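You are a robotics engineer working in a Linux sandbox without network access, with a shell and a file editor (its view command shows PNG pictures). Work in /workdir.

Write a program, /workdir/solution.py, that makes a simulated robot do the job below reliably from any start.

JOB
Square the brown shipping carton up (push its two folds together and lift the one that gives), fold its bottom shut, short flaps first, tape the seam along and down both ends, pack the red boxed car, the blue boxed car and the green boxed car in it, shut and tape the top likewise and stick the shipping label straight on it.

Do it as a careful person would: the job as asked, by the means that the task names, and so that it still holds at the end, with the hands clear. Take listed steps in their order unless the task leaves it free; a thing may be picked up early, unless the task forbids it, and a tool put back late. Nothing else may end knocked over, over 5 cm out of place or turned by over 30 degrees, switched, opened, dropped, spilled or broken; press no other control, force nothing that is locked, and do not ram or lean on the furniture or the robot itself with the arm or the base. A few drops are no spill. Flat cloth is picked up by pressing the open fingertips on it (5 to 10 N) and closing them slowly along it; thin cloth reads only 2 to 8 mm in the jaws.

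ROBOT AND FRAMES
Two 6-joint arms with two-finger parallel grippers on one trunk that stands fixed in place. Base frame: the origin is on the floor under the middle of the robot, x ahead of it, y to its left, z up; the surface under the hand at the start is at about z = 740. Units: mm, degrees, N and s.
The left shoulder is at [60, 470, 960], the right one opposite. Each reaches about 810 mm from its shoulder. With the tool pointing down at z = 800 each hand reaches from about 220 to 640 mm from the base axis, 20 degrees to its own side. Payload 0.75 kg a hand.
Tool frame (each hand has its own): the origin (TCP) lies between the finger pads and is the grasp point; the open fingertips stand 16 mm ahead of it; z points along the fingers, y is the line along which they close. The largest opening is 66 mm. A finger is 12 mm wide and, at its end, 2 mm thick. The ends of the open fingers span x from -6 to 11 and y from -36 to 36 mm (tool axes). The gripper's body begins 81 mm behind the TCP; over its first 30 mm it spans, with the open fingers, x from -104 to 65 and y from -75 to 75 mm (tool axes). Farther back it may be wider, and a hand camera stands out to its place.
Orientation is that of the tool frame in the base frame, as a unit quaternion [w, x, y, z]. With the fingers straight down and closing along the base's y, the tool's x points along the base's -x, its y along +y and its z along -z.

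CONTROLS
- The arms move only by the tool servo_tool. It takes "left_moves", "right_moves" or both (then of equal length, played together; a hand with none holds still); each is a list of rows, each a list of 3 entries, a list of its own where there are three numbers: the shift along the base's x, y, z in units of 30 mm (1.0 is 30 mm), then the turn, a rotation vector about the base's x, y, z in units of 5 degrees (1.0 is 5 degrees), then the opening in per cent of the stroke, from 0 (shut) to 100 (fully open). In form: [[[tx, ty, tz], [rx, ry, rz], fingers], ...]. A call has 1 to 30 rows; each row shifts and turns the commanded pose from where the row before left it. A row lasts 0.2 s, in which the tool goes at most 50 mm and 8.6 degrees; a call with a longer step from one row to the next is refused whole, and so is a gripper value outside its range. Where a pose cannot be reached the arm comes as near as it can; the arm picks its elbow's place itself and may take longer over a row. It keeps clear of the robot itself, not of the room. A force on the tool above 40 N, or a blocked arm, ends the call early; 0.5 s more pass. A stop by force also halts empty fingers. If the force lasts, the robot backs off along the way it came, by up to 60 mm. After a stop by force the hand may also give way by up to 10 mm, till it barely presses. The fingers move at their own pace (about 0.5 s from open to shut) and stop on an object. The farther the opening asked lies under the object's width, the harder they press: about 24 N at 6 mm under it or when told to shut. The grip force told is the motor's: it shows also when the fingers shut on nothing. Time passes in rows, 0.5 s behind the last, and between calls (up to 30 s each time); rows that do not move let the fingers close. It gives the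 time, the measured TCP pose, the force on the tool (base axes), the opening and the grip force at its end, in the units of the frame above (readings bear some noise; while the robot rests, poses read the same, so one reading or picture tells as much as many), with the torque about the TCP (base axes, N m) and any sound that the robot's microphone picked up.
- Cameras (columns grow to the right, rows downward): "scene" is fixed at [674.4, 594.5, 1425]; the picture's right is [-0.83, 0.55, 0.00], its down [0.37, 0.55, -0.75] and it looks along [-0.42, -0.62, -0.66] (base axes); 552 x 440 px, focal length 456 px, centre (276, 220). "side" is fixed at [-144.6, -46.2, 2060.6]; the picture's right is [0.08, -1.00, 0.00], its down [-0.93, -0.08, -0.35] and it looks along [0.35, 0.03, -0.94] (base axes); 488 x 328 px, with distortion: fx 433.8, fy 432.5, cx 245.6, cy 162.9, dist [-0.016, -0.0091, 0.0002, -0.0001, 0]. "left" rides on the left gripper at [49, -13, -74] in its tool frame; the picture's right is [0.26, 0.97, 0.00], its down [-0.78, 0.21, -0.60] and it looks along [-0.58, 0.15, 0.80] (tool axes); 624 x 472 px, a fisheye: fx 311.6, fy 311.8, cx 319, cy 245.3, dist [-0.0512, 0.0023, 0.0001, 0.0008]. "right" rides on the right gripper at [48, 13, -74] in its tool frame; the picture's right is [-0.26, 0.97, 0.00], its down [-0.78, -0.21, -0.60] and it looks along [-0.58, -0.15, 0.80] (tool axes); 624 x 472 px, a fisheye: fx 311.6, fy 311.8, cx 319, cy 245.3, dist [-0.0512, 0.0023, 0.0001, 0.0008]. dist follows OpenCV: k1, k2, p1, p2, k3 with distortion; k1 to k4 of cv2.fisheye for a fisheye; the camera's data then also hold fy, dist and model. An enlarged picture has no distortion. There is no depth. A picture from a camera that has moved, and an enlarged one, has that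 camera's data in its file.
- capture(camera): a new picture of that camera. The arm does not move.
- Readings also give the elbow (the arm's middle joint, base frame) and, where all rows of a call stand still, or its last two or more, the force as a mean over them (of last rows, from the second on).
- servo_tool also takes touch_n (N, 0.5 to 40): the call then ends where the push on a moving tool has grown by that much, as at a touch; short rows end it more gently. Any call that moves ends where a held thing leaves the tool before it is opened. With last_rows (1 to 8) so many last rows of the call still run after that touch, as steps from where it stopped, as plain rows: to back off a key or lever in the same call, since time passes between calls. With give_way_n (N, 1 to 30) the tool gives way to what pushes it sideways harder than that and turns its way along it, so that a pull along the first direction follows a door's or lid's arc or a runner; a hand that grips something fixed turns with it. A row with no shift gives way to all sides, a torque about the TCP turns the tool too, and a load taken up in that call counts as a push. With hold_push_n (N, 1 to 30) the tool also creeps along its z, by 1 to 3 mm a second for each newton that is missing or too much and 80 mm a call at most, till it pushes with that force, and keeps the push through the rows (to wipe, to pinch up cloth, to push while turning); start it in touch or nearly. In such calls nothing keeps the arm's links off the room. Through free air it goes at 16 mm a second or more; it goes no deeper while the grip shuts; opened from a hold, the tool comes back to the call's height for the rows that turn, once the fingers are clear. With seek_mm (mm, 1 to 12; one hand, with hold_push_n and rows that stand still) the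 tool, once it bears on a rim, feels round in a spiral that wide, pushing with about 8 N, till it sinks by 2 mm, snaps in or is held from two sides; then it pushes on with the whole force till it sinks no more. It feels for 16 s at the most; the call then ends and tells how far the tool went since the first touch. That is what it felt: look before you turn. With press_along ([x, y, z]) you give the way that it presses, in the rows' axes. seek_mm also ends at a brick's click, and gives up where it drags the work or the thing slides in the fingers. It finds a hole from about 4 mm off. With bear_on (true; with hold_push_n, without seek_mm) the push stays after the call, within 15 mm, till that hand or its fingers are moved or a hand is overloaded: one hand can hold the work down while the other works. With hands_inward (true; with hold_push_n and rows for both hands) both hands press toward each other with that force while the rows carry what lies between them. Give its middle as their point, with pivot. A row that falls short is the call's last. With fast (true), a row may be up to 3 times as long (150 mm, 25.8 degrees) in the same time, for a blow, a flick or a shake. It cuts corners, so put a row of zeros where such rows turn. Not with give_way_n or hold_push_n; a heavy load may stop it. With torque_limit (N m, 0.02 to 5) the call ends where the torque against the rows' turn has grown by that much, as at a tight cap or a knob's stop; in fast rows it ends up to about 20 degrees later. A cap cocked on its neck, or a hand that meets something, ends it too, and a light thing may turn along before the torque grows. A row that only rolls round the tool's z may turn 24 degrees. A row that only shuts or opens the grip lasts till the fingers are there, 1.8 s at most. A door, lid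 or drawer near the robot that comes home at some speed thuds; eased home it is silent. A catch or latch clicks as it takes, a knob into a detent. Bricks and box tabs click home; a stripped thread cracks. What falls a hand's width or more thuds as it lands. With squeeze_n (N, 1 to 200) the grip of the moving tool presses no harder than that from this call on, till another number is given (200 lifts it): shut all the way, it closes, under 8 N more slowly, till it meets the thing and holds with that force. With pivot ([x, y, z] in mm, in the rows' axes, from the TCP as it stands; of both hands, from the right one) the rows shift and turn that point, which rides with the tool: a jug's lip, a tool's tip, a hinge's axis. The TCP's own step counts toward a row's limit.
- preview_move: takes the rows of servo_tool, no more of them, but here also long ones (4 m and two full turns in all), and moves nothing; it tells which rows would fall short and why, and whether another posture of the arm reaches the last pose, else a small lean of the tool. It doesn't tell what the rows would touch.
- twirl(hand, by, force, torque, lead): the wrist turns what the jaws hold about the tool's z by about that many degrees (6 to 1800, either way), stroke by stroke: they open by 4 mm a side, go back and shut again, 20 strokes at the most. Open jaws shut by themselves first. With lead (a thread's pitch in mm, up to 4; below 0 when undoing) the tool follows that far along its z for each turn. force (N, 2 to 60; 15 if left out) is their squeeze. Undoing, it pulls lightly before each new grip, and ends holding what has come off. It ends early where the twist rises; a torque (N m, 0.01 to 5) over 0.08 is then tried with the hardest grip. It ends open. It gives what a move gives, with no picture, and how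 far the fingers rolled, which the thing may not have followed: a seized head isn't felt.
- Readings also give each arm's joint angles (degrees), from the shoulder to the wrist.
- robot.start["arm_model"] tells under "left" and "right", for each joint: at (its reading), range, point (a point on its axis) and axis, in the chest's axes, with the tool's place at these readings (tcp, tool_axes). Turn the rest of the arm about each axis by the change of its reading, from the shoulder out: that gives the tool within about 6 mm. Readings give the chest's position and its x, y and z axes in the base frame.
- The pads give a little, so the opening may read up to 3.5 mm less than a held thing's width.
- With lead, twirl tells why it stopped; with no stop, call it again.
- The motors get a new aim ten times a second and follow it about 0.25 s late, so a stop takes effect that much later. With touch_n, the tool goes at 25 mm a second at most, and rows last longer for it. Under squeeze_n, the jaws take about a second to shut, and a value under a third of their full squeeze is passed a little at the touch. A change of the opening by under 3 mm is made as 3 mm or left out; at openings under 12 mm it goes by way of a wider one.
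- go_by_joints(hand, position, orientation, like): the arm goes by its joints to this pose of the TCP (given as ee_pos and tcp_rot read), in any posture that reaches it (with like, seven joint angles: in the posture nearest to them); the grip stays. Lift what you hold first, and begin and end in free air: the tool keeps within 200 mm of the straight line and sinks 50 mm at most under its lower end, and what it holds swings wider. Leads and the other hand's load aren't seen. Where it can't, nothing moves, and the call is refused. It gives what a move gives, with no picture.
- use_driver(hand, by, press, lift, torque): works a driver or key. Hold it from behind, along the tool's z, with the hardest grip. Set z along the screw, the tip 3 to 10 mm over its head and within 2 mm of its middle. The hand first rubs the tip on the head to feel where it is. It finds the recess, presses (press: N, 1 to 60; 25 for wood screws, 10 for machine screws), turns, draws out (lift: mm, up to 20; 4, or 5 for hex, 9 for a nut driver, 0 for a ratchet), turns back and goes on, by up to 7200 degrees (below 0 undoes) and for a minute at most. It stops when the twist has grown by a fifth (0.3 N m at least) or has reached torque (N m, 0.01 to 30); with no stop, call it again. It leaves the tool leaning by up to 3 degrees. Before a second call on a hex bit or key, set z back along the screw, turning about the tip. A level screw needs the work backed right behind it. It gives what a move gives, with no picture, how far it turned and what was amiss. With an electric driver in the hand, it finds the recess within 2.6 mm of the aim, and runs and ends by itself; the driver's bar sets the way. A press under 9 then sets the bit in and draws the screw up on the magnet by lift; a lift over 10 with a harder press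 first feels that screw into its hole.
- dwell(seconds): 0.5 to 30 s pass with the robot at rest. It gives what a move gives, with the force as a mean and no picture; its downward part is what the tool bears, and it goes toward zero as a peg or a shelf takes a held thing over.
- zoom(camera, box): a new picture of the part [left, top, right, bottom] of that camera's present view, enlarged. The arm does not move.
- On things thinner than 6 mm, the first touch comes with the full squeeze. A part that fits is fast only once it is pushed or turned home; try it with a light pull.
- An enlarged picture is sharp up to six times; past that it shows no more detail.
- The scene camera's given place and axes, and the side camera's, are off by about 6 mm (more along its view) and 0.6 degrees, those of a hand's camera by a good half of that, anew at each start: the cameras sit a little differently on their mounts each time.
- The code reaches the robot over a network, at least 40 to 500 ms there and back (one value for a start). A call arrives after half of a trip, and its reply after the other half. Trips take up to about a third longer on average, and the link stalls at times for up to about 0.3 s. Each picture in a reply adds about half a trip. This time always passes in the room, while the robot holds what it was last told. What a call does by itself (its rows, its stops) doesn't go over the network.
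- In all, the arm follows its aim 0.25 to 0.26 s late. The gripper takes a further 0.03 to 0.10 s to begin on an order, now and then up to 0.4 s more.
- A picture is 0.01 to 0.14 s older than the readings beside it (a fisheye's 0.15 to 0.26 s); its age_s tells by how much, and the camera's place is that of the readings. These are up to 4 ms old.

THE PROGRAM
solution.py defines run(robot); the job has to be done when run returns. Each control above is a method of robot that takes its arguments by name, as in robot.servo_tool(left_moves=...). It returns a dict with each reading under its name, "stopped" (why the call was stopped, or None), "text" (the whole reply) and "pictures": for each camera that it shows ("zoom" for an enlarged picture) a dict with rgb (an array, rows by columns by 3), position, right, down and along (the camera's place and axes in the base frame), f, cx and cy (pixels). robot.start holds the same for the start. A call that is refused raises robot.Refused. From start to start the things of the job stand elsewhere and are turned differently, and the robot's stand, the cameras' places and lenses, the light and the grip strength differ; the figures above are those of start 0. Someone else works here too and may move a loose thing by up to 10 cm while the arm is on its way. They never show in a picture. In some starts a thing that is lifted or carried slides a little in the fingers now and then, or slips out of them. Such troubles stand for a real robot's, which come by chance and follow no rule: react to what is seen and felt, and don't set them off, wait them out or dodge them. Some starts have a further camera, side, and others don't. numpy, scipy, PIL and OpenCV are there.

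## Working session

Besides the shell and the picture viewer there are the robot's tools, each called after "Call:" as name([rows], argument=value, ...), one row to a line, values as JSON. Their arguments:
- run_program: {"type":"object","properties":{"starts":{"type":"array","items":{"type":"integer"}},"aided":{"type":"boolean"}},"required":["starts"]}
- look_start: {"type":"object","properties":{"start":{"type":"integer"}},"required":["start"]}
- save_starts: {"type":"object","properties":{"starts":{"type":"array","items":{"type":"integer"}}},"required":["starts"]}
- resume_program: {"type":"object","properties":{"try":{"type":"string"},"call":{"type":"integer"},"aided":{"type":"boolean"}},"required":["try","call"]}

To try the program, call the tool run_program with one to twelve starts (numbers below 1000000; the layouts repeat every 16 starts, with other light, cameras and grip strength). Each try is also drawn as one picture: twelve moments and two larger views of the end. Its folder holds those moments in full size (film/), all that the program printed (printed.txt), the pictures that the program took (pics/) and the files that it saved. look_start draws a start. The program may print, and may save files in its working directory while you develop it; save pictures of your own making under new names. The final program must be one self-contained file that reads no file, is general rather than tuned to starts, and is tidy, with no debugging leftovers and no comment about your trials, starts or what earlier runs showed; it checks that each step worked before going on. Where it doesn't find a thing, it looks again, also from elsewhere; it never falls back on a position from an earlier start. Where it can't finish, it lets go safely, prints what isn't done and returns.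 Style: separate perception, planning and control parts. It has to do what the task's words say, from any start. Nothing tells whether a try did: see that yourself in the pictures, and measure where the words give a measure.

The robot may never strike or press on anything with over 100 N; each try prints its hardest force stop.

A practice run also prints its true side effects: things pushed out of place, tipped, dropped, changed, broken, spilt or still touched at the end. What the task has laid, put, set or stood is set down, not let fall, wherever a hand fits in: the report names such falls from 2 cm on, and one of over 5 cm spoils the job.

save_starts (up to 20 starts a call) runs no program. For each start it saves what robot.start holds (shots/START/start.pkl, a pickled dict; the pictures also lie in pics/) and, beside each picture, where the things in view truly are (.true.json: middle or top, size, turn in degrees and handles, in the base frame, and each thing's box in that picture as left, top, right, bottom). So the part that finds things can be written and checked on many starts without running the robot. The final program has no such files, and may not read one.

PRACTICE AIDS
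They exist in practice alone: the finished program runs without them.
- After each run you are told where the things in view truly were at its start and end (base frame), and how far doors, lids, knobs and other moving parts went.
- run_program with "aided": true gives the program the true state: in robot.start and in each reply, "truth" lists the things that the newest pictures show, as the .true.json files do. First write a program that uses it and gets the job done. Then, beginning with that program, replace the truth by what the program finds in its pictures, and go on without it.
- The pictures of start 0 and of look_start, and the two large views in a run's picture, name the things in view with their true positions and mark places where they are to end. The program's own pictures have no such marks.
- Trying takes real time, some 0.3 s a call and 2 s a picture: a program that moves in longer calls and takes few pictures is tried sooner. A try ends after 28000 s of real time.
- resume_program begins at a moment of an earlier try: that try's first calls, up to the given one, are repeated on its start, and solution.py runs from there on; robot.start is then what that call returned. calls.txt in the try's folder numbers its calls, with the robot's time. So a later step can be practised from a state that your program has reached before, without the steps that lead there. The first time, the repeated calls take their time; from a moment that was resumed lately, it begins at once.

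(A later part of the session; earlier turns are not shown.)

```bash
cd /workdir; cat src/h_plan.py
```

```text
# ---------------------------------------------------------------- planning: steps and obstacles

# A step: where each hand goes, the force with which it then pushes, and the speed.
Step = namedtuple("Step", "hands pushes speed", defaults=[None, 40.0])
CAMERA_EDGE, TIP_MIDDLE, BACK_EDGE = vec(9, 0, 17), vec(3.2, 0, 17), vec(-2.5, 0, 17)
SLACK = {side: np.zeros(3) for side in SIDES}


def reaching(point, R, nose=TIP_MIDDLE):
    """The tool pose with these axes that has its nose at a point."""
    return Pose(point - R @ nose, R)


def track(steps, side):
    return [step.hands[side] for step in steps if side in step.hands]


def one_hand(side, poses, push=None, speed=60.0):
    return [Step({side: pose}, None if push is None else {side: push}, speed) for pose in poses]


def taking_steps(side, place, grip):
    """Up to a thing, round it and up with it; a grip is the first two of these poses in the thing's frame."""
    before, at = (place @ pose for pose in grip)
    return one_hand(side, [before, at, at.shifted(0, 0, 100)])


def choose(options, rate, enough=20.0):
    """Of (option, cost) pairs, the option whose least rating, less its cost, is greatest; and that rating."""
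    best, most = (None, -np.inf), -60.0
    for option, cost in sorted(options, key=lambda pair: pair[1]):
        least, ratings = enough, iter(rate(option))
        while least - cost > most:
            rating = next(ratings, None)
            if rating is None:
                best, most = (option, least), least - cost
            else:
                least = min(least, rating)
    return best


def stations(xs, ys, yaws, height, usual=None):
    """Level frames to choose from, with a cost for straying from the usual one, or from the first."""
    frames = [Pose((x, y, TABLE + height), rot_z(yaw)) for x in xs for y in ys for yaw in yaws]
    return [(frame, vec(*frame.gap(usual or frames[0])) @ (1 / 25, 1 / 6)) for frame in frames]


def between(start, goal, count):
    return [start.toward(goal, share) for share in np.linspace(0, 1, count)]


def facing(carton, direction):
    """The same carton, with the seam counted from the end that suits a direction."""
    if carton.rim.x @ direction >= 0:
        return carton
    return Carton(carton.rim @ Pose(R=rot_z(180)), carton.depth, np.roll(carton.flaps, 2))


def with_flaps(carton, long, angle):
    return carton._replace(flaps=np.where(np.arange(4) % 2 == long, angle, carton.flaps))


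def carton_box(carton):
    """A block round the carton and its flaps."""
    angles = np.radians(carton.flaps)
    out = 74 * np.maximum(-np.sin(angles), 0) + np.tile(HALF_WALLS + 1.5, 2)
    return Box.between(carton.rim, (-out[2], -out[3], -carton.depth), (out[0], out[1], 3 + 71 * np.cos(angles).max()))


def flat_box(flat):
    return Box.between(flat, (-LONG / 2, -127, 0), (LONG / 2 + SHORT, 127, 13))


def car_boxes(car):
    return {"box": Box(car, CAR)}


def gun_boxes(gun):
    return {"handle": Box.between(gun, (-157, -11, 0), (-20, 11, 45)),
            "roll": Box.between(gun, (-20, -30, 0), (88, 79, 58)),
            "nose": Box.between(gun, (80, -50, 0), (152, 15, 58))}


def feeder_boxes(label):
    return {"body": Box.between(label, (-60, -36, -75), (60, 84, 0)),
            "label": Box.between(label, (-38, -57, -2), (38, -36, 0))}


def leaflet_boxes(leaflet):
    board = leaflet.turned(leaflet.x, -np.degrees(np.arctan2(*LEAFLET_TOP[1:])))
    return {"board": Box.between(board, (-215, -5, -40), (215, 110, 300)),
            "foot": Box.between(leaflet, (-215, 10, 0), (215, 200, 30))}


DRAGS = [((side, roll), 0.0) for side in SIDES for roll in range(0, 360, 45)]


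def dragging_steps(start, goal, side, roll):
    """One hand presses its spread fingertips on a level face, at the start frame, and drags that to the goal."""
    path = [frame @ reaching(np.zeros(3), rot_z(roll) @ DOWN) for frame in between(start, goal, 4)]
    friction = 2.0 * (goal.p - start.p) / max(goal.gap(start)[0], 20)
    return (one_hand(side, [path[0].advanced(-45), path[0]], np.zeros(3), 40) + one_hand(side, path[:1], -7 * EZ)
            + one_hand(side, path[1:], friction - 7 * EZ, 50) + one_hand(side, path[-1:], -7 * EZ)
            + one_hand(side, [path[-1], path[-1].advanced(-45)], np.zeros(3)))


# ---------------------------------------------------------------- planning: squaring

DIAGONAL, FOLD_LEAN = 36.0, 12.0
FLAT_TO_MIDDLE = Pose((SHORT / 2, 0, 9))


def fold_span(angle):
    """The distance between the two outer folds once the walls have opened by an angle."""
    return np.sqrt(LONG ** 2 + SHORT ** 2 + 2 * LONG * SHORT * np.cos(np.radians(angle)))


def fold_hands(left, right, fold, left_lean, right_lean):
    """Both hands, fingertips spread along the folds, leaning away from each other."""
    across = unit(right - left)
    down = np.cross(fold, across)
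    return {"left": reaching(left, axes_zx(turn(fold, -left_lean) @ down, across), CAMERA_EDGE),
            "right": reaching(right, axes_zx(turn(fold, right_lean) @ down, -across), CAMERA_EDGE)}


def beside_folds(flat, gap, left_height, right_height):
    return fold_hands(flat.at(-LONG / 2 - gap, -10, left_height), flat.at(LONG / 2 + SHORT + gap, -10, right_height),
                      flat.y, FOLD_LEAN, FOLD_LEAN)


def opening_steps(flat, left_height=2.0, right_height=6.0):
    """Push the two folds together and lift the right one, which gives."""
    left, right = flat.at(-LONG / 2, -10, left_height), flat.at(LONG / 2 + SHORT, -10, right_height)
    steps = [Step(beside_folds(flat, -2, left_height, right_height), None, 15),
             Step(beside_folds(flat, 0, left_height, right_height),
                  {"left": 11 * flat.x - EZ, "right": -11 * flat.x})]
    for angle, force in ((8, 15), (16, 14.5), (25, 12), (35, 8)):
        right = left + LONG * flat.x + turn(flat.y, -angle) @ flat.x * SHORT
        push = force * unit(right - left)
        steps.append(Step(fold_hands(left, right, flat.y, FOLD_LEAN - 0.2 * angle, FOLD_LEAN),
                          {"left": push - EZ, "right": 0.5 * EZ - push}, 30))
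    return steps


def standing_steps(flat, station):
    """Lift the opening carton, turn its bottom up, bend it past square so that it stays, and stand it down."""
    first, steps = flat.at(60, -10, 0), []
    swing = wrap(yaw_of(station.x) + DIAGONAL - yaw_of(flat.x))
    for angle, force, height, lean, tip, share in (
            (45, 6, 60, 20, 0, 0), (60, 4.5, 110, 28, 0, 0), (75, 4, 150, 38, 0, 0.1), (90, 3.5, 180, 45, 0, 0.25),
            (95, 3.5, 230, 55, 15, 0.5), (95, 3.5, 230, 70, 40, 0.7), (95, 3.5, 230, 82, 65, 0.85),
            (95, 3.5, 220, 90, 90, 1), (105, 3.2, 190, 90, 90, 1), (124, 3.2, 180, 90, 90, 1),
            (135, 3.2, 175, 90, 90, 1), (115, 2, 165, 90, 90, 1), (102, 1, 152, 90, 90, 1), (92, 0, 150, 90, 90, 1),
            (50, 0, 150, 90, 90, 1)):
        middle = np.append((first + share * (station.p - first))[:2], TABLE + height)
        across = rot_z(share * swing) @ flat.x
        half, fold = across * fold_span(angle) / 2, turn(across, -tip) @ np.cross(EZ, across)
        steps.append(Step(fold_hands(middle - half, middle + half, fold, lean, lean),
                          {"left": force * across + 0.5 * EZ, "right": 0.5 * EZ - force * across}, 55))
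    return steps


# ---------------------------------------------------------------- planning: flaps

class Flap:
    """One flap, by its crease and the level direction that leads out of the carton there."""

    def __init__(self, rim, number):
        self.out, self.crease = rim.R @ heading(90 * number), rim.at(CREASES[number])
        self.along = np.cross(EZ, self.out)

    def inward(self, angle):
        """The direction in which the flap is pushed shut."""
        return turn(self.along, -angle) @ -self.out

    def face(self, angle, radius):
        """A point on the outer face."""
        return self.crease + turn(self.along, -angle) @ EZ * radius - 1.9 * self.inward(angle)

    def hand(self, angle, radius, lean, camera_out=False):
        """The pose in which a hand that leans outward has its fingertips on the flap."""
        R = axes_zx(turn(self.along, lean) @ -EZ, (EZ - self.out) * (-1 if camera_out else 1))
        rocked = 5.8 * abs(np.sin(np.radians(90 - angle - lean)))
        return reaching(self.face(angle, radius), rot_z(20) @ R if camera_out else R).advanced(-rocked)


def folding_steps(rim, long, strokes, speed=40.0):
    """Both hands fold two facing flaps; a stroke is an angle, a radius, the hands' lean and a force."""
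    flaps = {"left": Flap(rim, 1 if long else 2), "right": Flap(rim, 3 if long else 0)}
    return [Step({side: flap.hand(angle, radius, lean, long and side == "right") for side, flap in flaps.items()},
                 {side: force * flap.inward(angle) for side, flap in flaps.items()}, speed)
            for angle, radius, lean, force in strokes]


def short_flap_steps(rim, angle=0.0):
    """Fold the short flaps well past shut, so that they stay down; and come away."""
    away = folding_steps(rim, False, [(100, 40, 29, 3), (50, 42, 29, 0)], 60)
    away.append(Step({side: pose.advanced(-70) for side, pose in away[-1].hands.items()}, SLACK, 120))
    return folding_steps(rim, False, [(angle - 16, 55, 80, 0), (angle, 55, 80, 0), (8, 55, 76, 5), (20, 55, 66, 5),
                                      (40, 55, 48, 5), (65, 53, 30, 5), (92, 42, 28, 5), (112, 40, 29, 6),
                                      (134, 38, 29, 8)]), away


def long_flap_steps(rim, angle=0.0):
    """Bring the long flaps to where they bear on the short ones; shut them from there; and come away."""
    away = folding_steps(rim, True, [(50, 55, 50, 0), (25, 70, 50, 0)], 60)
    away.append(Step({side: pose.advanced(-40) for side, pose in away[-1].hands.items()}, SLACK, 100))
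    return (folding_steps(rim, True, [(angle - 18, 60, 80, 0), (angle, 60, 80, 0), (angle / 2 + 2, 60, 80, 4),
                                      (8, 60, 78, 5), (17, 60, 72, 7), (21, 60, 70, 11), (24, 60, 70, 14)], 20),
            folding_steps(rim, True, [(35, 60, 58, 8), (50, 58, 52, 7), (70, 55, 50, 7), (90, 50, 50, 8)], 30), away)


def spreading_steps(rim):
    """Bend both long flaps outward from inside."""
    flaps = {"left": Flap(rim, 1), "right": Flap(rim, 3)}
    return [Step({side: reaching(flap.face(angle, radius) + (3.8 + gap) * flap.inward(angle),
                                 axes_zx(turn(flap.along, lean) @ -EZ, -flap.out), BACK_EDGE)
                  for side, flap in flaps.items()},
                 {side: -force * flap.inward(angle) for side, flap in flaps.items()})
            for angle, radius, lean, gap, force in ((0, 92, 14, 20, 0), (0, 58, 14, 20, 0), (8, 58, 14, 0, 0),
                                                    (0, 58, 14, 0, 5), (-20, 58, 16, 0, 6), (-45, 58, 25, 0, 6),
                                                    (-15, 60, 14, 12, 0), (-10, 100, 14, 10, 0))]


FLAP_PINCHES = [((lean, camera), abs(lean - 12) / 6) for lean in (0, 12, 24) for camera in (1, -1)]


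def sliding_steps(carton, goal, lean, camera):
    """The right hand pinches the near long flap and slides the carton to a goal, from and to free air."""
    flap, angle = Flap(carton.rim, 3), carton.flaps[3]
    up = turn(flap.along, -angle) @ EZ
    grip = reaching(flap.crease + up * 48, axes_zx(turn(flap.inward(angle), lean) @ -up, camera * carton.rim.x))
    path = [rim @ carton.rim.inv() @ grip for rim in between(carton.rim, goal, 5)]
    return one_hand("right", [grip.advanced(-50)] + path + [path[-1].advanced(-50)])


# ---------------------------------------------------------------- planning: turning the carton over
#
# The body is a frame in the middle between the walls, x along the seam and z toward the end that is still open.

BODY_TO_RIM = Pose((0, 0, 53.3))
BODY_CORNERS = np.array([(x, y, z) for x in (-HALF_WALLS[0], HALF_WALLS[0]) for y in (-HALF_WALLS[1], HALF_WALLS[1])
                         for z in (-55.2, 126.4)])


def set_on_table(body, height=0.0):
    return body.shifted(0, 0, TABLE + height - body.at(BODY_CORNERS)[:, 2].min())


def open_carton(body):
    return Carton(body @ BODY_TO_RIM, RIM_ON_BOTTOM, np.zeros(4))


def quarter_turn(body, goal, spot, last_lean):
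    """Both hands press the long walls at one spot and roll the carton over by a right angle."""
    camera, steps = goal.R.T @ -EZ, []
    rolling = [(share, 20, 0, 8, 70) for share in np.linspace(0, 1, 7)]
    for share, height, gap, force, speed in [(0, 0, 25, 0, 40), (0, 0, 0, 0, 40), (0, 0, 0, 8, 40), *rolling,
                                             (1, -2, 0, 7, 30), (1, -2, 0, 0, 30), (1, 5, 25, 0, 40)]:
        R = body.toward(goal, share).R
        carried = set_on_table(Pose((1 - share) * body.at(spot) + share * goal.at(spot) - R @ spot, R), height)
        lean, hands, pushes = last_lean * max(0.0, 4 * share - 3), {}, {}
        for side in SIDES:
            inward = SIDE[side] * np.sign(body.y[1]) * carried.y
            hands[side] = reaching(carried.at(spot) - inward * (HALF_WALLS[1] + gap + 0.1 * lean),
                                   axes_zx(turn(np.cross(EZ, inward), lean) @ inward, R @ camera))
            pushes[side] = force * inward + 0.6 * EZ * (height > 10)
        steps.append(Step(hands, pushes, speed))
    return steps


def turning_over(body, station, sense):
    """The body on its side and on its bottom at the station, each with the spot that is pressed and the lean."""
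    axis = station.y * np.sign(station.y @ body.y)
    down = np.column_stack([np.cross(axis, -EZ), axis, -EZ])
    lying, upright = (set_on_table(Pose(station.p, turn(station.y, sense * angle) @ down)) for angle in (90, 180))
    along = 45 * np.sign(lying.x[2])
    return (lying, vec(along, 0, -21), 0), (upright, vec(along, 0, 37), 12)


# ---------------------------------------------------------------- planning: taping

ROLLER, ROLLER_RADIUS, PINCH = vec(138, -37, 29), 12.5, vec(-41, 0, 20)
ON_WALL, ON_TOP = HALF_WALLS[0] + ROLLER_RADIUS, 1.9 + ROLLER_RADIUS
GUN_BALLS = np.concatenate([
    Box.between(Pose(), (-157, -11, 14), (-27, 11, 44)).balls(), Box.between(Pose(), (-5, -15, 0), (75, 65, 58)).balls(30),
    [(*(vec(34, 25, z) + 39 * heading(a)), 15) for a in range(0, 360, 30) for z in (14, 44)],
    [(x, y, z, r) for x, y, r in ((138, -37, 12.5), (126, -15, 10), (103, -5, 14)) for z in (10, 29, 48)]])
GUN_GRIP = reaching(vec(-35, 0, 13), axes_zx(rot_y(-35) @ -EZ, EX))
GUN_TAKING = (GUN_GRIP.shifted(0, 0, 60), GUN_GRIP)
# Once lifted, the gun's nose sinks between the pads.
HANGING_GUN = GUN_GRIP.inv() @ Pose(PINCH, rot_y(19)) @ Pose(-PINCH)


def gun_steps(rim, held, strokes, left=None):
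    """A stroke gives the roller's place along the seam and over the rim, the gun's slope, and the push."""
    steps = []
    for along, height, slope, ahead, up in strokes:
        R = axes_zx(-rim.y, turn(rim.y, slope) @ rim.x)
        gun = Pose(rim.at(along, 0, height) - R @ ROLLER, R)
        pushes = {"right": up * EZ - ahead * rim.x, **({} if left is None else {"left": left})}
        steps.append(Step({"right": gun @ held.inv()}, pushes, 25))
    return steps


BEFORE_WALL = [(140, -10, 97, 0, 0), (132, -46, 99, 0, 0)]
UP_WALL = [(ON_WALL, -46, 99, 7, 0), (ON_WALL, -25, 96, 7, 2), (ON_WALL, -4, 93, 7, 2), (ON_WALL, -1, 92, 2.5, 2)]
ONTO_TOP = [(ON_WALL, 0, 90, 2.5, 2), (115, 10, 88, 2, 2), (110, 18, 86, 2, 2), (93, 18, 84, 2, 1),
            (93, ON_TOP, 82, 1.5, -9), (45, ON_TOP, 78, 2, -10), (45, ON_TOP, 78, 0.5, -10)]
ALONG_TOP = [(-20, ON_TOP, 56, 2, -10)]
TO_THE_EDGE = [(-96, ON_TOP, 42, 2, -9), (-110, 12, 40, 1.5, -6), (-122, 2, 38, 1, -4), (-124, -8, 37, 1, -2)]
DOWN_WALL = [(-ON_WALL, -8, 37, -7, -2), (-ON_WALL, -40, 37, -7, -2)]
TEAR_OFF = [(-121, -40, 40, 0, 0), (-150, -15, 47, 0, 0), (-160, 25, 62, 0, 0)]
WHOLE_STROKE = BEFORE_WALL + UP_WALL + ONTO_TOP + ALONG_TOP + TO_THE_EDGE + DOWN_WALL + TEAR_OFF


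def over_both_flaps(rim, height, along=-55.0, across=0.0, lean=18.0):
    """The left hand, fingertips spread across the seam."""
    return reaching(rim.at(along, across, height), axes_zx(turn(rim.y, -lean) @ -EZ, -rim.x))


def behind_the_gun(rim, height):
    """The left hand, shut, on the far flap beside the tape."""
    return reaching(rim.at(50, 55, height), axes_zx(turn(rim.R @ heading(210), 22) @ -EZ, -rim.y))


# ---------------------------------------------------------------- planning: packing
#
# A car's frame lies in the middle of its box, x along it. The hand takes it by one end and leans over the other,
# which keeps the hand's body between the flaps.

FLOOR = TABLE + 7.6
BERTHS = ((61.0, 31.0), (-61.0, -31.0), (0.0, 0.0))


def car_grips():
    """Grips at either end."""
    poses = [(Pose(R=rot_z(end)) @ reaching(vec(-38, 0, CAR[2] / 2 - 19), axes_zx(rot_y(28) @ -EZ, EX))) for end in (0, 180)]
    return [((pose.advanced(-60), pose), 0.0) for pose in poses]


def berth(rim, size, number, height):
    """Where a car is let go: across the carton, and at its ends rolled so that the hand leans to the middle."""
    along, roll = BERTHS[number]
    R = turn(rim.y, -roll) @ rim.R @ rot_z(90)
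    return Pose(vec(*rim.at(along, 0, 0)[:2], FLOOR + height + np.abs(R[2]) @ size / 2), R)


def packing_steps(rim, size, number, held):
    """Over the carton, inside it, and down; the last car stops short so that the fingers open above the others."""
    return one_hand("left", [berth(rim, size, number, height) @ held.inv() for height in (195, 70, 9 * (number == 2))])


# ---------------------------------------------------------------- planning: the label

LABEL_BALLS = Box.between(Pose(), (-38, -57, -24), (38, 57, 2)).balls()
LABEL_PINCH, LABEL_DROOP = vec(0, -43, 0), 12.0


def label_hand(pitch, slant, camera):
    """The hand at the label's free end, dipping by pitch and turned by slant in the plane of its pads."""
    plane = turn(EX, -pitch)
    return reaching(LABEL_PINCH, axes_zy(plane @ heading(90 - slant), -camera * plane[:, 2]))


def label_grips(slant, camera):
    poses = {pitch: label_hand(pitch, slant, camera) for pitch in (33, 26, 42)}
    return [((pose.shifted(0, -40, 0), pose), abs(pitch - 33) / 3) for pitch, pose in poses.items()]


def label_seat(rim, across):
    """Where the label goes: lengthwise on one long flap, between the seam and the edge."""
    return rim @ Pose((0, across, 2.2), rot_z(90))


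def laying_steps(seat, held, pitch=17.0):
    """The hanging far edge touches first; the hand then sinks and draws back, which unrolls the label."""
    touch, poses = 100 * np.sin(np.radians(pitch + LABEL_DROOP)), []
    for height in (touch + 45, touch + 12, 0.8 * touch, 0.5 * touch, 12):
        pinch = seat.at(0, 57 - np.sqrt(100 ** 2 - min(height, touch) ** 2), height)
        R = turn(seat.x, -pitch) @ seat.R
        poses.append(Pose(pinch - R @ LABEL_PINCH, R) @ held.inv())
    return one_hand("right", poses, speed=30)


def on_label(rim, seat, along, height):
    place = rim.local(seat.at(0, along, height))
    return over_both_flaps(rim, place[2], place[0], place[1], 25.0)
```

```bash
cd /workdir; cat src/k_ctrl.py
```

```text
# ---------------------------------------------------------------- control

ROW_SECONDS = 0.2
STROKE = 66.0
NOTHING = np.zeros((0, 4))


class Trouble(Exception):
    """A step did not come off."""


class Arm:
    """One arm: where it truly is (pose), where it is meant to be (aim) and what it was told (sent).

    Its joints sag under gravity and stick within a dead band, so orders lead the aim by both."""

    SAG = vec(0.13, 0.143, 0.167, 0.58, 0.58, 0.58)
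    GIVE = vec(0.68, 0.2, 0.19, 1.15, 0.45, 1.5)
    STICK = vec(0.14, 0.28, 0.26, 0.15, 0.15, 0.15)
    STICK_UNDER_LOAD = vec(0, 0.06, 0.03, 0.1, 0.1, 0.1)

    def __init__(self, side):
        self.side = side
        self.errors = ArmErrors(side)
        self.sent = None
        self.grip = STROKE
        self.hold()

    def read(self, reply):
        key = self.side + "_"
        self.reading = Pose(reply[key + "ee_pos"], from_quat(reply[key + "tcp_rot"]))
        self.joints = np.array(reply[key + "joint angles"], float)[[0, 1, 3, 4, 5, 6]]
        self.force = np.array(reply.get(key + "mean force", reply[key + "ft_force"]), float)
        self.opening = float(reply[key + "opening"])
        if self.sent is None:
            self.give_in()

    @property
    def pose(self):
        return self.errors.tool(self.joints) @ arm_chain(self.side, self.joints)[2].inv() @ self.reading

    @property
    def tip(self):
        return self.pose.at(self.nose)

    def lag(self):
        """From where the nose is to where it is meant to be."""
        return self.aim.at(self.nose) - self.tip

    def hand(self, opening=None):
        """Balls that make up the hand and what it holds."""
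        opening = max(self.grip, self.opening) if opening is None else opening
        return np.concatenate([hand_balls(self.side, opening), self.burden])

    def hold(self, balls=NOTHING, load=None, nose=TIP_MIDDLE):
        """Note what the hand holds: its balls, its mass and middle, and the point that does the pushing."""
        self.burden, self.load, self.nose = balls, load, nose

    def balls(self):
        return arm_balls(self.side, self.posture, self.errors, self.hand())

    def give_in(self):
        """Take the present place as the aim, as the robot does after a stop."""
        self.sent, self.aim, self.posture = self.reading, self.pose, self.joints
        self.lean, self.trim, self.push = np.zeros(6), np.zeros(6), np.zeros(3)

    def recalibrate(self, errors):
        self.errors, self.aim = errors, errors.tool(self.posture)

    def order(self, aim, push):
        """Take on a new aim and a force to push with there; returns the pose to ask for."""
        joints = self.errors.joints(aim, self.posture)
        if joints is None:
            raise Trouble(f"the {self.side} arm cannot reach {aim.p.round()}")
        own, lever = own_weight(self.side, joints), levers(self.side, joints, self.nose)
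        borne = -lever @ push
        if self.load:
            borne += levers(self.side, joints, self.load[1])[:, 2] * -9.81 * self.load[0]
        bracing = self.GIVE * (lever @ (push - self.push))
        self.lean = np.clip(self.lean + (joints - self.posture + bracing) / 0.1, -1, 1)
        self.trim = self.trim * np.exp(-np.abs(joints - self.posture).max() / 25)
        self.aim, self.posture, self.push = aim, joints, push
        stick = self.STICK + self.STICK_UNDER_LOAD * np.abs(own + borne)
        return arm_chain(self.side, joints + self.lean * stick - self.SAG * own - self.GIVE * borne + self.trim)[2]

    def compliance(self):
        """How far (mm) the nose gives for each newton, as a matrix."""
        lever = levers(self.side, self.posture, self.nose)
        return lever.T @ (np.radians(self.GIVE)[:, None] * lever) * 1000

    def felt(self):
        """The force with which the nose pushes, from how the joints are deflected."""
        miss = self.posture - self.errors.joints(self.pose, self.posture)
        doubt = self.STICK + self.STICK_UNDER_LOAD * np.abs(own_weight(self.side, self.posture))
        bends = levers(self.side, self.posture, self.nose) * (self.GIVE / doubt)[:, None]
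        return self.push + np.linalg.solve(bends.T @ bends + np.eye(3) / 400, bends.T @ (miss / doubt))

    def row(self, aim, push):
        """The row of servo_tool that heads for an aim."""
        order = self.order(aim, push)
        shift, spun = order.p - self.sent.p, to_rotvec(order.R @ self.sent.R.T)
        shift *= min(1.0, 49.0 / max(np.linalg.norm(shift), 1e-9))
        spun *= min(1.0, 8.5 / max(np.linalg.norm(spun), 1e-9))
        self.sent = moved_camera(self.sent, np.append(shift, spun))
        return [np.round(shift / 30, 6).tolist(), np.round(spun / 5, 6).tolist(), self.grip / STROKE * 100]

    def correct(self):
        """Lead each joint further toward its aim by what it now falls short."""
        miss = np.clip(self.posture - self.errors.joints(self.pose, self.posture), -2, 2)
        astray = np.abs(miss) > 0.08
        self.trim = self.trim + np.where(astray & (self.lean * np.sign(miss) > 0.5), miss, 0)
        self.lean = np.where(astray, np.sign(miss), self.lean)


class Rig:
    """The robot's controls, in terms of true poses."""

    def __init__(self, robot):
        self.robot = robot
        self.arms = {side: Arm(side) for side in SIDES}
        self.left, self.right = self.arms["left"], self.arms["right"]
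        self.table_tints = {}
        self.things = {}
        self.note(robot.start)

    def note(self, reply):
        self.reply = reply
        for arm in self.arms.values():
            arm.read(reply)
        return reply

    def steps(self, paths, speed, spin):
        """One aim per row for each hand, through its waypoints, the hands keeping step."""
        aims = {side: [self.arms[side].aim] for side in paths}
        for leg in range(max(len(path) for path in paths.values())):
            ends = {side: path[min(leg, len(path) - 1)] for side, path in paths.items()}
            gaps = [aims[side][-1].gap(end) for side, end in ends.items()]
            count = max(1, int(np.ceil(max(max(mm / speed, deg / spin) for mm, deg in gaps) / ROW_SECONDS)))
            for side, end in ends.items():
                start = aims[side][-1]
                aims[side] += [start.toward(end, (k + 1) / count) for k in range(count)]
        return {side: poses[1:] for side, poses in aims.items()}

    def move(self, paths=None, grips=None, pushes=None, speed=180.0, spin=35.0, rest=0, **options):
        """Straight moves through waypoints, openings in mm, pushes in N; returns why they were stopped, or None."""
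        paths = {side: [path] if isinstance(path, Pose) else list(path) for side, path in (paths or {}).items()}
        for side, grip in (grips or {}).items():
            self.arms[side].grip = float(np.clip(grip, 0, STROKE))
            paths.setdefault(side, [self.arms[side].aim])
        for side in pushes or {}:
            paths.setdefault(side, [self.arms[side].aim] * 3)
        return self.play(self.steps(paths, speed, spin), rest, pushes, **options)

    def play(self, aims, rest=0, pushes=None, **options):
        """Send one row for each aim; each hand's push changes evenly on the way."""
        plans = {}
        for side, poses in aims.items():
            now = self.arms[side].push
            plan = list(zip(poses, np.linspace(now, (pushes or {}).get(side, now), len(poses) + 1)[1:]))
            plans[side] = plan + plan[-1:] * rest
        for first in range(0, len(next(iter(plans.values()))), 30):
            rows = {side + "_moves": [self.arms[side].row(aim, push) for aim, push in plan[first:first + 30]]
                    for side, plan in plans.items()}
            stopped = self.note(self.robot.servo_tool(**rows, **options))["stopped"]
            if stopped:
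                for side in aims:
                    self.arms[side].give_in()
                return stopped
        return None

    def perform(self, steps, lag=30.0):
        """Run steps one by one; a stop, or a hand that stays far behind its aim, is trouble."""
        for step in steps:
            stopped = self.move(step.hands, pushes=step.pushes, speed=step.speed, spin=22, rest=1)
            if stopped:
                raise Trouble(stopped)
            if any(np.linalg.norm(self.arms[side].lag()) > lag for side in step.hands):
                raise Trouble("a hand strayed from its way")

    def grip(self, side, opening):
        """Work the fingers; returns the opening that they come to."""
        self.move(grips={side: opening}, rest=3)
        return self.arms[side].opening

    def dwell(self, seconds):
        self.note(self.robot.dwell(seconds=seconds))

    def settle(self, *sides, within=1.5):
        """Trim out what is left between aim and place, in free air."""
        for _ in range(3):
            astray = [arm for arm in map(self.arms.get, sides) if max(arm.aim.gap(arm.pose)) > within]
            if not astray:
                return
            for arm in astray:
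                arm.correct()
            self.play({arm.side: [arm.aim] for arm in astray}, rest=1)

    def back_off(self, *sides, by=45.0):
        """End all pushing and draw hands back, against their fingers' direction and a little upward."""
        self.move({side: self.arms[side].pose for side in sides}, pushes={side: np.zeros(3) for side in sides}, rest=1)
        ways = {side: [arm.aim.shifted(by * way) for way in (0.4 * EZ - arm.aim.z, 0.7 * EZ - 0.4 * arm.aim.z, EZ)
                       if self.room(side).follow([arm.aim.shifted(by * way)], arm.posture)]
                for side, arm in self.arms.items() if side in sides}
        if any(ways.values()):
            self.move({side: way[0] for side, way in ways.items() if way}, speed=70, rest=1)

    def room(self, side, without=(), hand=None, alone=False):
        """What an arm has to keep clear of, leaving out the things whose names begin as given."""
        arm, other = self.arms[side], self.arms[SIDES[side == "left"]]
        boxes = {name: box for name, box in {**FIXTURES, **self.things}.items() if not name.startswith(tuple(without))}
        return Room(side, arm.errors, arm.hand() if hand is None else hand, boxes, None if alone else other.balls())

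    def best_posture(self, side, poses, without=(), hand=None):
        return self.room(side, without, hand, alone=True).best_posture(poses, self.arms[side].posture)

    def ease(self, steps, grips, without=("carton",)):
        """The room (mm) that each hand, empty and so far open, has on these steps."""
        for side, grip in grips.items():
            yield self.best_posture(side, track(steps, side), without, hand_balls(side, grip))[1]

    def clearance(self, boxes, without):
        """The least distance from these blocks to other things."""
        return self.room("left", ("table", *without)).block_gaps(np.concatenate([box.balls(26) for box in boxes])).min()

    def begin(self, steps, grips, without=("carton",), pace=1.0):
        """Bring each hand to the start of the steps, in the posture from which it follows them best."""
        postures = {side: self.best_posture(side, track(steps, side), without, self.arms[side].hand(grip))[0]
                    for side, grip in grips.items()}
        if any(posture is None for posture in postures.values()):
            raise Trouble("it is out of reach")
        for number, side in enumerate(grips):
            if number == 0:
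                self.make_way(side, postures[side])
            self.go(side, postures[side], grips[side], pace)
        self.settle(*grips)

    def make_way(self, side, posture):
        """Park the other arm if it is idle and stands where this one is to go."""
        other = self.arms[SIDES[side == "left"]]
        if not other.push.any() and not len(other.burden) and self.room(side).gaps(posture)[-1] < 45:
            self.park(other.side)

    def park(self, *sides):
        for side in sides:
            self.go(side, rest_joints(side))

    def go(self, side, posture, grip=None, pace=1.0):
        """Take an arm round all known things to a posture."""
        arm = self.arms[side]
        if np.abs(posture - arm.posture).max() < 0.05 and grip in (None, arm.grip):
            return
        route = self.room(side, hand=arm.hand(max(grip or 0, arm.grip, arm.opening))).route(arm.posture, posture)
        if route is None:
            raise Trouble(f"the {side} arm finds no way")
        arm.grip = arm.grip if grip is None else grip
        stopped = self.travel(side, route, pace)
        if not stopped and np.linalg.norm(arm.lag()) > 20:
            stopped = self.swing(side, posture)
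        if stopped:
            raise Trouble(f"the {side} arm was stopped on its way: {stopped}")

    def travel(self, side, route, pace=1.0):
        """Move by the joints through postures; where the wrist is nearly straight, rows won't do."""
        arm, postures = self.arms[side], []
        arm.trim = np.zeros(6)
        route = [arm.posture] + list(np.reshape(route, (-1, 6)))
        for a, b in zip(route, route[1:]):
            probes = [arm.errors.tool(q) for q in np.linspace(a, b, 9)]
            mm, deg = 8 * np.max([p.gap(q) for p, q in zip(probes, probes[1:])], axis=0)
            count = int(max(mm / 215, deg / 38, np.abs(b - a).max() / 46) / pace / ROW_SECONDS) + 1
            postures += list(np.linspace(a, b, count + 1)[1:])
        while postures:
            bent = [q[4] * np.sign(arm.posture[4]) > WRIST_BENT for q in postures]
            count = bent.index(False) if False in bent else len(bent)
            rows, postures = [arm.errors.tool(q) for q in postures[:count]], postures[count:]
            stopped = rows and self.play({side: rows}, 0 if postures else 2, {side: np.zeros(3)})
            if postures and not stopped:
                beyond = [k for k, q in enumerate(postures) if abs(q[4]) > WRIST_BENT] or [len(postures) - 1]
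                for count in beyond[:9:2]:
                    stopped = self.swing(side, postures[count])
                    if stopped != "refused":
                        break
                postures = postures[min(count + 1, len(postures) - 1):] if abs(arm.posture[4]) > WRIST_BENT else []
            if stopped:
                return stopped
        return None

    def swing(self, side, joints):
        """Go to a posture by the joints."""
        arm, pose = self.arms[side], arm_chain(side, joints)[2]
        try:
            stopped = self.note(self.robot.go_by_joints(
                hand=side, position=pose.p.tolist(), orientation=to_quat(pose.R),
                like=np.insert(joints, 2, 0.0).tolist()))["stopped"]
        except self.robot.Refused:
            return "refused"
        arm.give_in()
        if not stopped:
            arm.sent, arm.aim, arm.posture = pose, arm.errors.tool(joints), joints
        return stopped

    def view(self, camera, picture):
        """A picture with the camera's true pose, its colour cast and what the robot itself hides of it."""
        view = View(picture)
        view.camera = camera
        if camera in self.arms:
            arm = self.arms[camera]
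            view.joints = nearest_joints(camera, arm.reading, arm.joints)
            view.mount = arm.reading.inv() @ view.pose
            view.pose = arm.errors.camera(view)
        view.hide(np.concatenate([arm_balls(side, arm.joints, arm.errors, hand_balls(side, arm.opening))
                                  for side, arm in self.arms.items()]))
        if camera not in self.table_tints:
            self.table_tints[camera] = table_tint(view)
        view.table_tint = self.table_tints[camera]
        return view

    def look(self, camera):
        return self.view(camera, self.robot.capture(camera=camera)["pictures"][camera])
```

```bash
cd /workdir; cat src/m_look.py src/dev.py
```

```text
# ---------------------------------------------------------------- looking: what stands where

Thing = namedtuple("Thing", "shape height yaws side distance boxes")
CARS = {f"{colour} car": colour for colour in ("red", "blue", "green")}
THINGS = {"gun": Thing(GUN, TABLE, range(0, 360, 8), "right", 280, gun_boxes),
          "feeder": Thing(FEEDER, LABEL_HEIGHT, range(-160, -19, 8), "right", 200, feeder_boxes),
          **{name: Thing(car_shape(colour), TABLE + CAR[2] / 2, range(0, 180, 10), "left", 200, car_boxes)
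             for name, colour in CARS.items()}}
SURE = 0.42


def within(a, b, mm, degrees):
    return bool(np.all(np.less(a.gap(b), (mm, degrees))))


class Watch:
    """Keeps track of the things on the table by looking at them, and tells the rig what is in its way."""

    def __init__(self, rig):
        self.rig = rig
        self.places = {}
        self.flat = self.carton = self.former = None
        self.skew = 0.0
        start = [rig.view(camera, picture) for camera, picture in rig.robot.start["pictures"].items()]
        self.fixed = [view.camera for view in start if view.camera not in SIDES]
        self.views = start

    def note(self, name, frame, boxes=None):
        self.places[name] = frame
        self.rig.things.update({f"{name} {part}": box for part, box in (boxes or THINGS[name].boxes)(frame).items()})

    def forget(self, name):
        self.rig.things = {key: box for key, box in self.rig.things.items() if not key.startswith(name)}

    def look_from(self, side, target, distance, elevation=60.0, unlike=()):
        """A picture of a target by a hand's camera, from another bearing than the pictures in unlike; [] if none."""
        rig, bearings = self.rig, [yaw_of(view.pose.p - target) for view in unlike]
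        posture = view_posture(rig.room(side), rig.arms[side].posture, target, distance, elevation, bearings)
        if posture is None:
            return []
        rig.go(side, posture)
        return [rig.look(side)]

    def overview(self):
        """Pictures of the whole table, by the fixed cameras and by each empty hand from high up."""
        views = []
        for side, arm in self.rig.arms.items():
            if not len(arm.burden):
                for across in (60, 330):
                    views += self.look_from(side, vec(450, -across * SIDE[side], TABLE), 380, 70)
                self.rig.park(side)
        return views + [self.rig.look(camera) for camera in self.fixed]

    def survey(self):
        """Find the flat carton, calibrate both arms on it, and spot all other things."""
        rig = self.rig
        for side in SIDES:
            rig.swing(side, rest_joints(side))
        for attempt in range(3):
            self.views = (self.overview() if attempt else self.views) + [rig.look(camera) for camera in self.fixed]
            self.note_flat(spot(self.views, FLAT_CARTON, TABLE, range(-135, -44, 5)))
            if self.calibrate():
                break
        else:
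            raise Trouble("the flat carton is not found")
        self.note("leaflet", find_leaflet(self.views[2::2]).frame, leaflet_boxes)
        for name, thing in THINGS.items():
            self.note(name, spot(self.views, thing.shape, thing.height, thing.yaws))

    def calibrate(self):
        """Sight the flat carton from many postures; true if enough of the sightings agree."""
        rig, flat, shots = self.rig, self.flat, []
        errors = {side: ArmErrors(side) for side in SIDES}
        for side, arm in rig.arms.items():
            known = len(shots)
            for posture in survey_postures(side, flat, 9):
                rig.travel(side, posture)
                view = rig.look(side)
                self.views.append(view)
                sighting = sight_flat_carton(view, flat, 45 if len(shots) < known + 3 else 25)
                if sighting:
                    shots.append((side, view.joints, view.mount, sighting))
                    if len(shots) <= known + 3:
                        flat, errors, _ = calibrate_arms(shots, flat, errors)
                        arm.recalibrate(errors[side])
            rig.travel(side, rest_joints(side))
        if not shots:
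            return False
        flat, errors, misfits = calibrate_arms(shots, flat, errors)
        agreeing = [shot[0] for shot, misfit in zip(shots, misfits) if misfit < 6]
        if min(map(agreeing.count, SIDES)) < 6:
            errors = {side: ArmErrors(side) for side in SIDES}
        for side, arm in rig.arms.items():
            arm.recalibrate(errors[side])
        for view in self.views:
            if view.camera in SIDES:
                view.pose = errors[view.camera].camera(view)
        self.note_flat(flat)
        return min(map(agreeing.count, SIDES)) >= 6

    def note_flat(self, flat):
        self.flat, self.carton = flat, None
        self.rig.things["carton"] = flat_box(flat)

    def flat_stayed(self, sides):
        """Whether the flat carton lies where it did, as the hands see it from where they are."""
        fit = fit_on_table([self.rig.look(side) for side in sides], FLAT_CARTON, self.flat)
        return fit.agreement > SURE and within(fit.frame, self.flat, 9, 3)

    def find_flat(self):
        """Find the flat carton anew; true if it is there."""
        middle, views = self.flat.at(SHORT / 2, 0, 0), []
        for side in SIDES * 2:
            views += self.look_from(side, middle, 340, 75, views)
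            self.rig.park(side)
            rough = fit_on_table(views, FLAT_CARTON, spot(views, FLAT_CARTON, TABLE, range(-135, -44, 5)))
            sightings = [(sight_flat_carton(view, rough.frame, 12), view.pose) for view in views]
            sightings = [pair for pair in sightings if pair[0]]
            if len(sightings) >= 2:
                self.note_flat(place_flat_carton(sightings, rough.frame))
                return True
            middle = rough.frame.at(SHORT / 2, 0, 0) if rough.agreement > SURE else middle
        return False

    def find(self, name):
        """Look at a thing from close by; where it isn't seen, search for it, from elsewhere too."""
        thing, views = THINGS[name], []
        for attempt in range(6):
            place = self.places[name]
            if attempt == 3:
                views, place = [], spot(self.overview(), thing.shape, thing.height, thing.yaws)
            views += self.look_from(thing.side, place.p, thing.distance * (1 + 0.25 * len(views)), 62, views)
            fit = fit_on_table(views, thing.shape, place)
            if fit.agreement < SURE + 0.1 and views:
                rough = spot(views, thing.shape, thing.height, thing.yaws, place.p)
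                fit = max(fit, fit_on_table(views, thing.shape, rough), key=lambda each: each.agreement)
            if fit.agreement > SURE:
                self.note(name, fit.frame)
                if within(fit.frame, place, 40, 180):
                    return fit.frame
        raise Trouble(f"the {name} is not found")

    def stayed(self, name):
        """Whether a thing lies where it did, as the hand that is about to take it sees it."""
        thing = THINGS[name]
        fit = fit_on_table([self.rig.look(thing.side)], thing.shape, self.places[name], (6, 6, 4))
        return fit.agreement > SURE - 0.1 and within(fit.frame, self.places[name], 8, 6)

    def in_hand(self, side, shape, held, pivot, spread, views):
        """A thing's frame in the tool's, as pictures show it; None if they don't."""
        tool = self.rig.arms[side].pose
        fit = fit_held(views, shape, tool @ held, pivot, spread)
        return tool.inv() @ fit.frame if fit.agreement > SURE - 0.1 else None

    def expect(self, carton):
        """Note what the carton should be like after a step."""
        self.former, self.carton = self.carton, carton
        self.rig.things["carton"] = carton_box(carton)

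    def see_carton(self):
        """Look at the carton from two sides, and from more where that leaves doubt."""
        guesses, views = [self.carton], []
        if self.former and not within(self.former.rim, self.carton.rim, 20, 10):
            guesses.append(self.former)
        sides = [side for side, arm in self.rig.arms.items() if not len(arm.burden)]
        for _ in range(3):
            for side in (sides * 2)[:2]:
                views += self.look_from(side, self.carton.rim.at(0, 0, -30), 340, 52, views)
            for guess in guesses:
                carton, self.skew, agreement = fit_carton(views, guess)
                if agreement > SURE + 0.1:
                    self.expect(carton)
                    self.former = None
                    return
        raise Trouble("the carton is not found as expected")

    def carton_stayed(self, views):
        """Whether the carton stands where it did, by pictures from the hands that are about to touch it."""
        rim, depth, flaps = self.carton
        fit = fit_on_table(views, carton_shape(depth, flaps), rim)
        return fit.agreement > SURE - 0.1 and within(fit.frame, rim, 14, 6)

# ---------------------------------------------------------------- dev helpers
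import pickle, time, sys, os, traceback
from PIL import Image
np.set_printoptions(precision=1, suppress=True, linewidth=220)
_log=None
def log(*a):
    global _log
    if _log is None: _log=open('log.txt','w')
    print(*a,file=_log,flush=True)
def short(n): return n.replace('brown shipping ','').replace('carton ','')
def iv(v): return '('+','.join(str(int(round(x))) for x in v)+')'
class Spy:
    def __init__(s,robot): s._r=robot; s.start=robot.start; s.Refused=robot.Refused; s.n=0; s.truth={}; s.fresh={}; s.clock=0; s.take(robot.start)
    def take(s,r):
        if 'truth' in r and r.get('pictures'): s.fresh={short(t['name']):t for t in r['truth']}; s.truth.update(s.fresh)
        s.clock=r.get('clock',s.clock)
    def __getattr__(s,k):
        f=getattr(s._r,k)
        def g(**kw):
            r=f(**kw); s.n+=1; s.take(r)
            snd=[l for l in r['text'].split('\n') if l and not l.startswith(('left_','right_','clock','chest','left joints allow','right joints allow','stopped'))] if k!='capture' else []
            if r.get('stopped') or snd: log('    !',s.n,k,r.get('stopped') or '',str(snd)[:200])
            return r
        return g
def _enc(v):
    if isinstance(v,Pose): return ('POSE',v.p,v.R)
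    if isinstance(v,Box): return ('BOX',v.frame.p,v.frame.R,v.half*2)
    if isinstance(v,ArmErrors): return ('ERR',v.side,v.values)
    if isinstance(v,Carton): return ('CARTON',_enc(v.rim),v.depth,v.flaps)
    if isinstance(v,dict): return {k:_enc(x) for k,x in v.items()}
    if isinstance(v,list): return [_enc(x) for x in v]
    return v
def _dec(v):
    if isinstance(v,tuple) and v and isinstance(v[0],str):
        if v[0]=='POSE': return Pose(*v[1:])
        if v[0]=='BOX': return Box(Pose(*v[1:3]),v[3])
        if v[0]=='ERR': return ArmErrors(*v[1:])
        if v[0]=='CARTON': return Carton(_dec(v[1]),*v[2:])
    if isinstance(v,dict): return {k:_dec(x) for k,x in v.items()}
    if isinstance(v,list): return [_dec(x) for x in v]
    return v
def dump_view(v,name,**extra):
    d=_enc({k:x for k,x in v.__dict__.items() if k in('pose','f','c','fisheye','dist','size','camera','joints','mount','table_tint')}); d['png']=cv2.imencode('.png',v.rgb)[1]; d['hid']=np.packbits(v.hidden); d['extra']=_enc(extra)
    pickle.dump(d,open(name+'.view','wb'))
def read_view(path):
    d=pickle.load(open(path,'rb')); v=View.__new__(View); v.rgb=cv2.imdecode(d.pop('png'),1); h=d.pop('hid'); v.hidden=np.unpackbits(h)[:v.rgb.shape[0]*v.rgb.shape[1]].reshape(v.rgb.shape[:2])>0
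    v.tint=v.table_tint=None; v.ballots={}; v.__dict__.update(_dec(d)); v.name=os.path.basename(path)[:-5]; return v
def tpose(t): return Pose(t['centre'],rot_z(t['yaw']))
def tgun(t):
    c,h=vec(*t['centre']),vec(*t['handles'][0]); R=rot_z(t['yaw']); return Pose((c+h)/2-R@vec(-47,8.5,29),R)
def tight(rig,side,pose,without=()):
    room=rig.room(side,without); out=[]
    for q in rig.arms[side].errors.solutions(pose):
        g=room.gaps(q); n=room.names+['arm']; out.append(f"{iv(q)} m{joint_margin(q):.0f} "+' '.join(f'{n[k]}:{g[k]:.0f}' for k in np.argsort(g)[:3]))
    log('tight',side,' | '.join(out))
def wrapf(owner,name,after=None,before=None):
    f=owner[name] if isinstance(owner,dict) else getattr(owner,name)
    def g(*a,**k):
        c=before and before(*a,**k); r=f(*a,**k); after and after(r,*a,**k); return r
    owner.__setitem__(name,g) if isinstance(owner,dict) else setattr(owner,name,g)
J=None; DRY=False
def instrument():
    G=globals()
    def init(s,*a):
        Exception.__init__(s,*a); st=traceback.extract_stack()[:-1]; log('  TROUBLE',J.rig.robot.n,*a,'@',' '.join(f'{f.name}:{f.lineno}' for f in st[-6:] if f.name not in('g','dev_run')))
    Trouble.__init__=init
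    def looked(v,rig,cam):
        v.name=f'v{rig.robot.n:04d}{cam}'; w=J.watch
        dump_view(v,v.name,truth=rig.robot.fresh,carton=w.carton,flat=w.flat,places=w.places,arms={s:a.pose for s,a in rig.arms.items()},held=J.held)
    DRY or wrapf(Rig,'look',looked)
    perform=Rig.perform
    def perf(rig,steps,lag=30.):
        out=[]
        try:
            for s in steps:
                try: perform(rig,[s],lag)
                finally: out.append('/'.join(iv(rig.arms[k].lag()) for k in s.hands))
        finally: DRY or log('   do',sys._getframe(1).f_code.co_name,sys._getframe(1).f_lineno,f'#{rig.robot.n}',' '.join(out))
    Rig.perform=perf
    wrapf(Rig,'grip',lambda r,rig,side,o: log('   grip',side,o,r))
    wrapf(G,'choose',lambda r,*a,**k: sys._getframe(2).f_code.co_name in('rate','best_pinch','<lambda>','best_drag','best_grip','best_labelling') or log('  chose',sys._getframe(2).f_code.co_name,desc(r[0]),'%.0f'%r[1]))
    def explain(rig,steps,grips,without=('carton',),pace=1):
        for side,grip in grips.items():
            hand=rig.arms[side].hand(grip); P=track(steps,side); q,sc=rig.best_posture(side,P,without,hand)
            if q is not None and sc<10:
                room=rig.room(side,without,hand,True); P=[a.toward(b,x) for a,b in zip(P,P[1:]+P[-1:]) for x in (0,.25,.5,.75)]; w=[]
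                for i,q in enumerate(room.follow(P,q) or []): g=room.gaps(q)[:-1]; w.append(min((g.min(),room.names[g.argmin()]),(2*joint_margin(q),'joint'),(q[2]-20,'elbow'),(2*abs(q[4])-10,'wrist'))+(i/4,iv(q)))
                log('  tight',[f.name for f in traceback.extract_stack() if f.name in dir(Job) and f.name not in('at_carton','achieve','attempt')][-1],side,'%.0f'%sc,'%.0f %s step%.1f %s'%min(w) if w else '')
    wrapf(Rig,'begin',before=explain)
    if DRY: return
    nm=lambda views:','.join(getattr(v,'name','?')[1:6] for v in views[:5])
    def shadow(stuff,frame):
        T=J.rig.robot.fresh; k={'red':'red boxed car','blue':'blue boxed car','green':'green boxed car','tape':'red tape gun','dark':'shipping label','paper':'shipping label'}.get(stuff)
        if k not in T or 'centre' not in T[k]: return ''
        t=J.gauge@(tgun(T[k]) if stuff=='tape' else tpose(T[k])); return f"err{iv(frame.p-t.p)} {wrap(yaw_of(frame.x)-yaw_of(t.x),180):.0f} tilt{T[k].get('tilt')}"
    def fitted(r,views,shape,frame,*a):
        who=sys._getframe(2).f_code.co_name
        if who!='fit_carton': log('  fit',who,shape[0].stuff,nm(views),desc(r.frame),'d',np.round(r.values,1),'a%.2f'%r.agreement,shadow(shape[0].stuff,r.frame))
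    wrapf(G,'fit_on_table',fitted); wrapf(G,'fit_held',fitted)
    def cfit(r,views,e):
        T=J.rig.robot.truth; s=' '.join(''.join(w[0] for w in k.split())+'=%g'%t['now'] for k,t in sorted(T.items()) if 'now' in t and abs(t['now'])>0.9 and k not in ('back wall','right wall'))
        if 'inside' in T: t=J.gauge@Pose(T['inside']['top'],rot_z(T['inside']['yaw'])); s+=f" err{iv((r[0].rim.p-t.p)[:2])} {wrap(yaw_of(r[0].rim.x)-yaw_of(t.x),180):.0f}"
        log('  carton',nm(views),desc(r[0].rim),'d',iv(r[0].rim.p-e.rim.p),iv(r[0].flaps),'skew%.0f a%.2f'%r[1:],'|',s)
    wrapf(G,'fit_carton',cfit)
    wrapf(G,'calibrate_arms',lambda r,shots,*a: len(shots)>7 and log('  calib',len(shots),iv(r[2]),desc(r[0])))
    wrapf(G,'spot',lambda r,views,shape,*a: log('  spot',shape[0].stuff,desc(r)))
def desc(o):
    if isinstance(o,Pose): return f'{iv(o.p)}{yaw_of(o.x):.0f}'
    if isinstance(o,(tuple,list)): return '['+' '.join(map(desc,o))+']'
    return str(o)
def state(job):
    w=job.watch; r=job.rig
    return _enc(dict(arms={k:a.__dict__ for k,a in r.arms.items()},things=r.things,tints=r.table_tints,truth=r.robot.truth,watch={k:v for k,v in w.__dict__.items() if k not in('rig','views')},job={k:v for k,v in job.__dict__.items() if k not in('rig','watch')}))
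def dev_run(robot,first=0,last=99,ck=None,after=None):
    global J
    robot=Spy(robot); instrument()
    if ck:
        n,d=pickle.load(open(f'/workdir/runs/{ck}/stage{first}.pkl','rb')); d=_dec(d); robot.start=dict(robot.start,pictures={}); robot.n=n
    job=J=Job(robot); job.gauge=Pose()
    if ck:
        for s,a in d['arms'].items(): job.rig.arms[s].__dict__.update(a)
        job.rig.things=d['things']; job.rig.table_tints=d['tints']; robot.truth={**d['truth'],**robot.truth}; job.watch.__dict__.update(d['watch']); job.__dict__.update(d['job']); job.rig.note(robot.start)
    for k,(name,stage) in list(enumerate(job.stages()))[first:last+1]:
        log('STAGE',k,name,'call',robot.n,'clock',robot.clock,'cpu %.0f'%time.process_time())
        try: stage()
        except (Trouble,robot.Refused) as e: log('GAVE UP',repr(e)); return job
        if k==0 and 'carton' in robot.truth and not DRY:
            c=robot.truth['carton']; job.gauge=job.watch.flat@Pose(c['centre'][:2]+[740],rot_z(c['yaw'])).inv(); log('  gauge',iv(job.watch.flat.p-c['centre']),'%.1f'%yaw_of(job.gauge.x))
        job.rig.dwell(0.5); pickle.dump((robot.n,state(job)),open(f'stage{k+1}.pkl','wb'))
    log('END call',robot.n,'clock',robot.clock,'cpu %.0f'%time.process_time()); after and after(job)
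    return job
```

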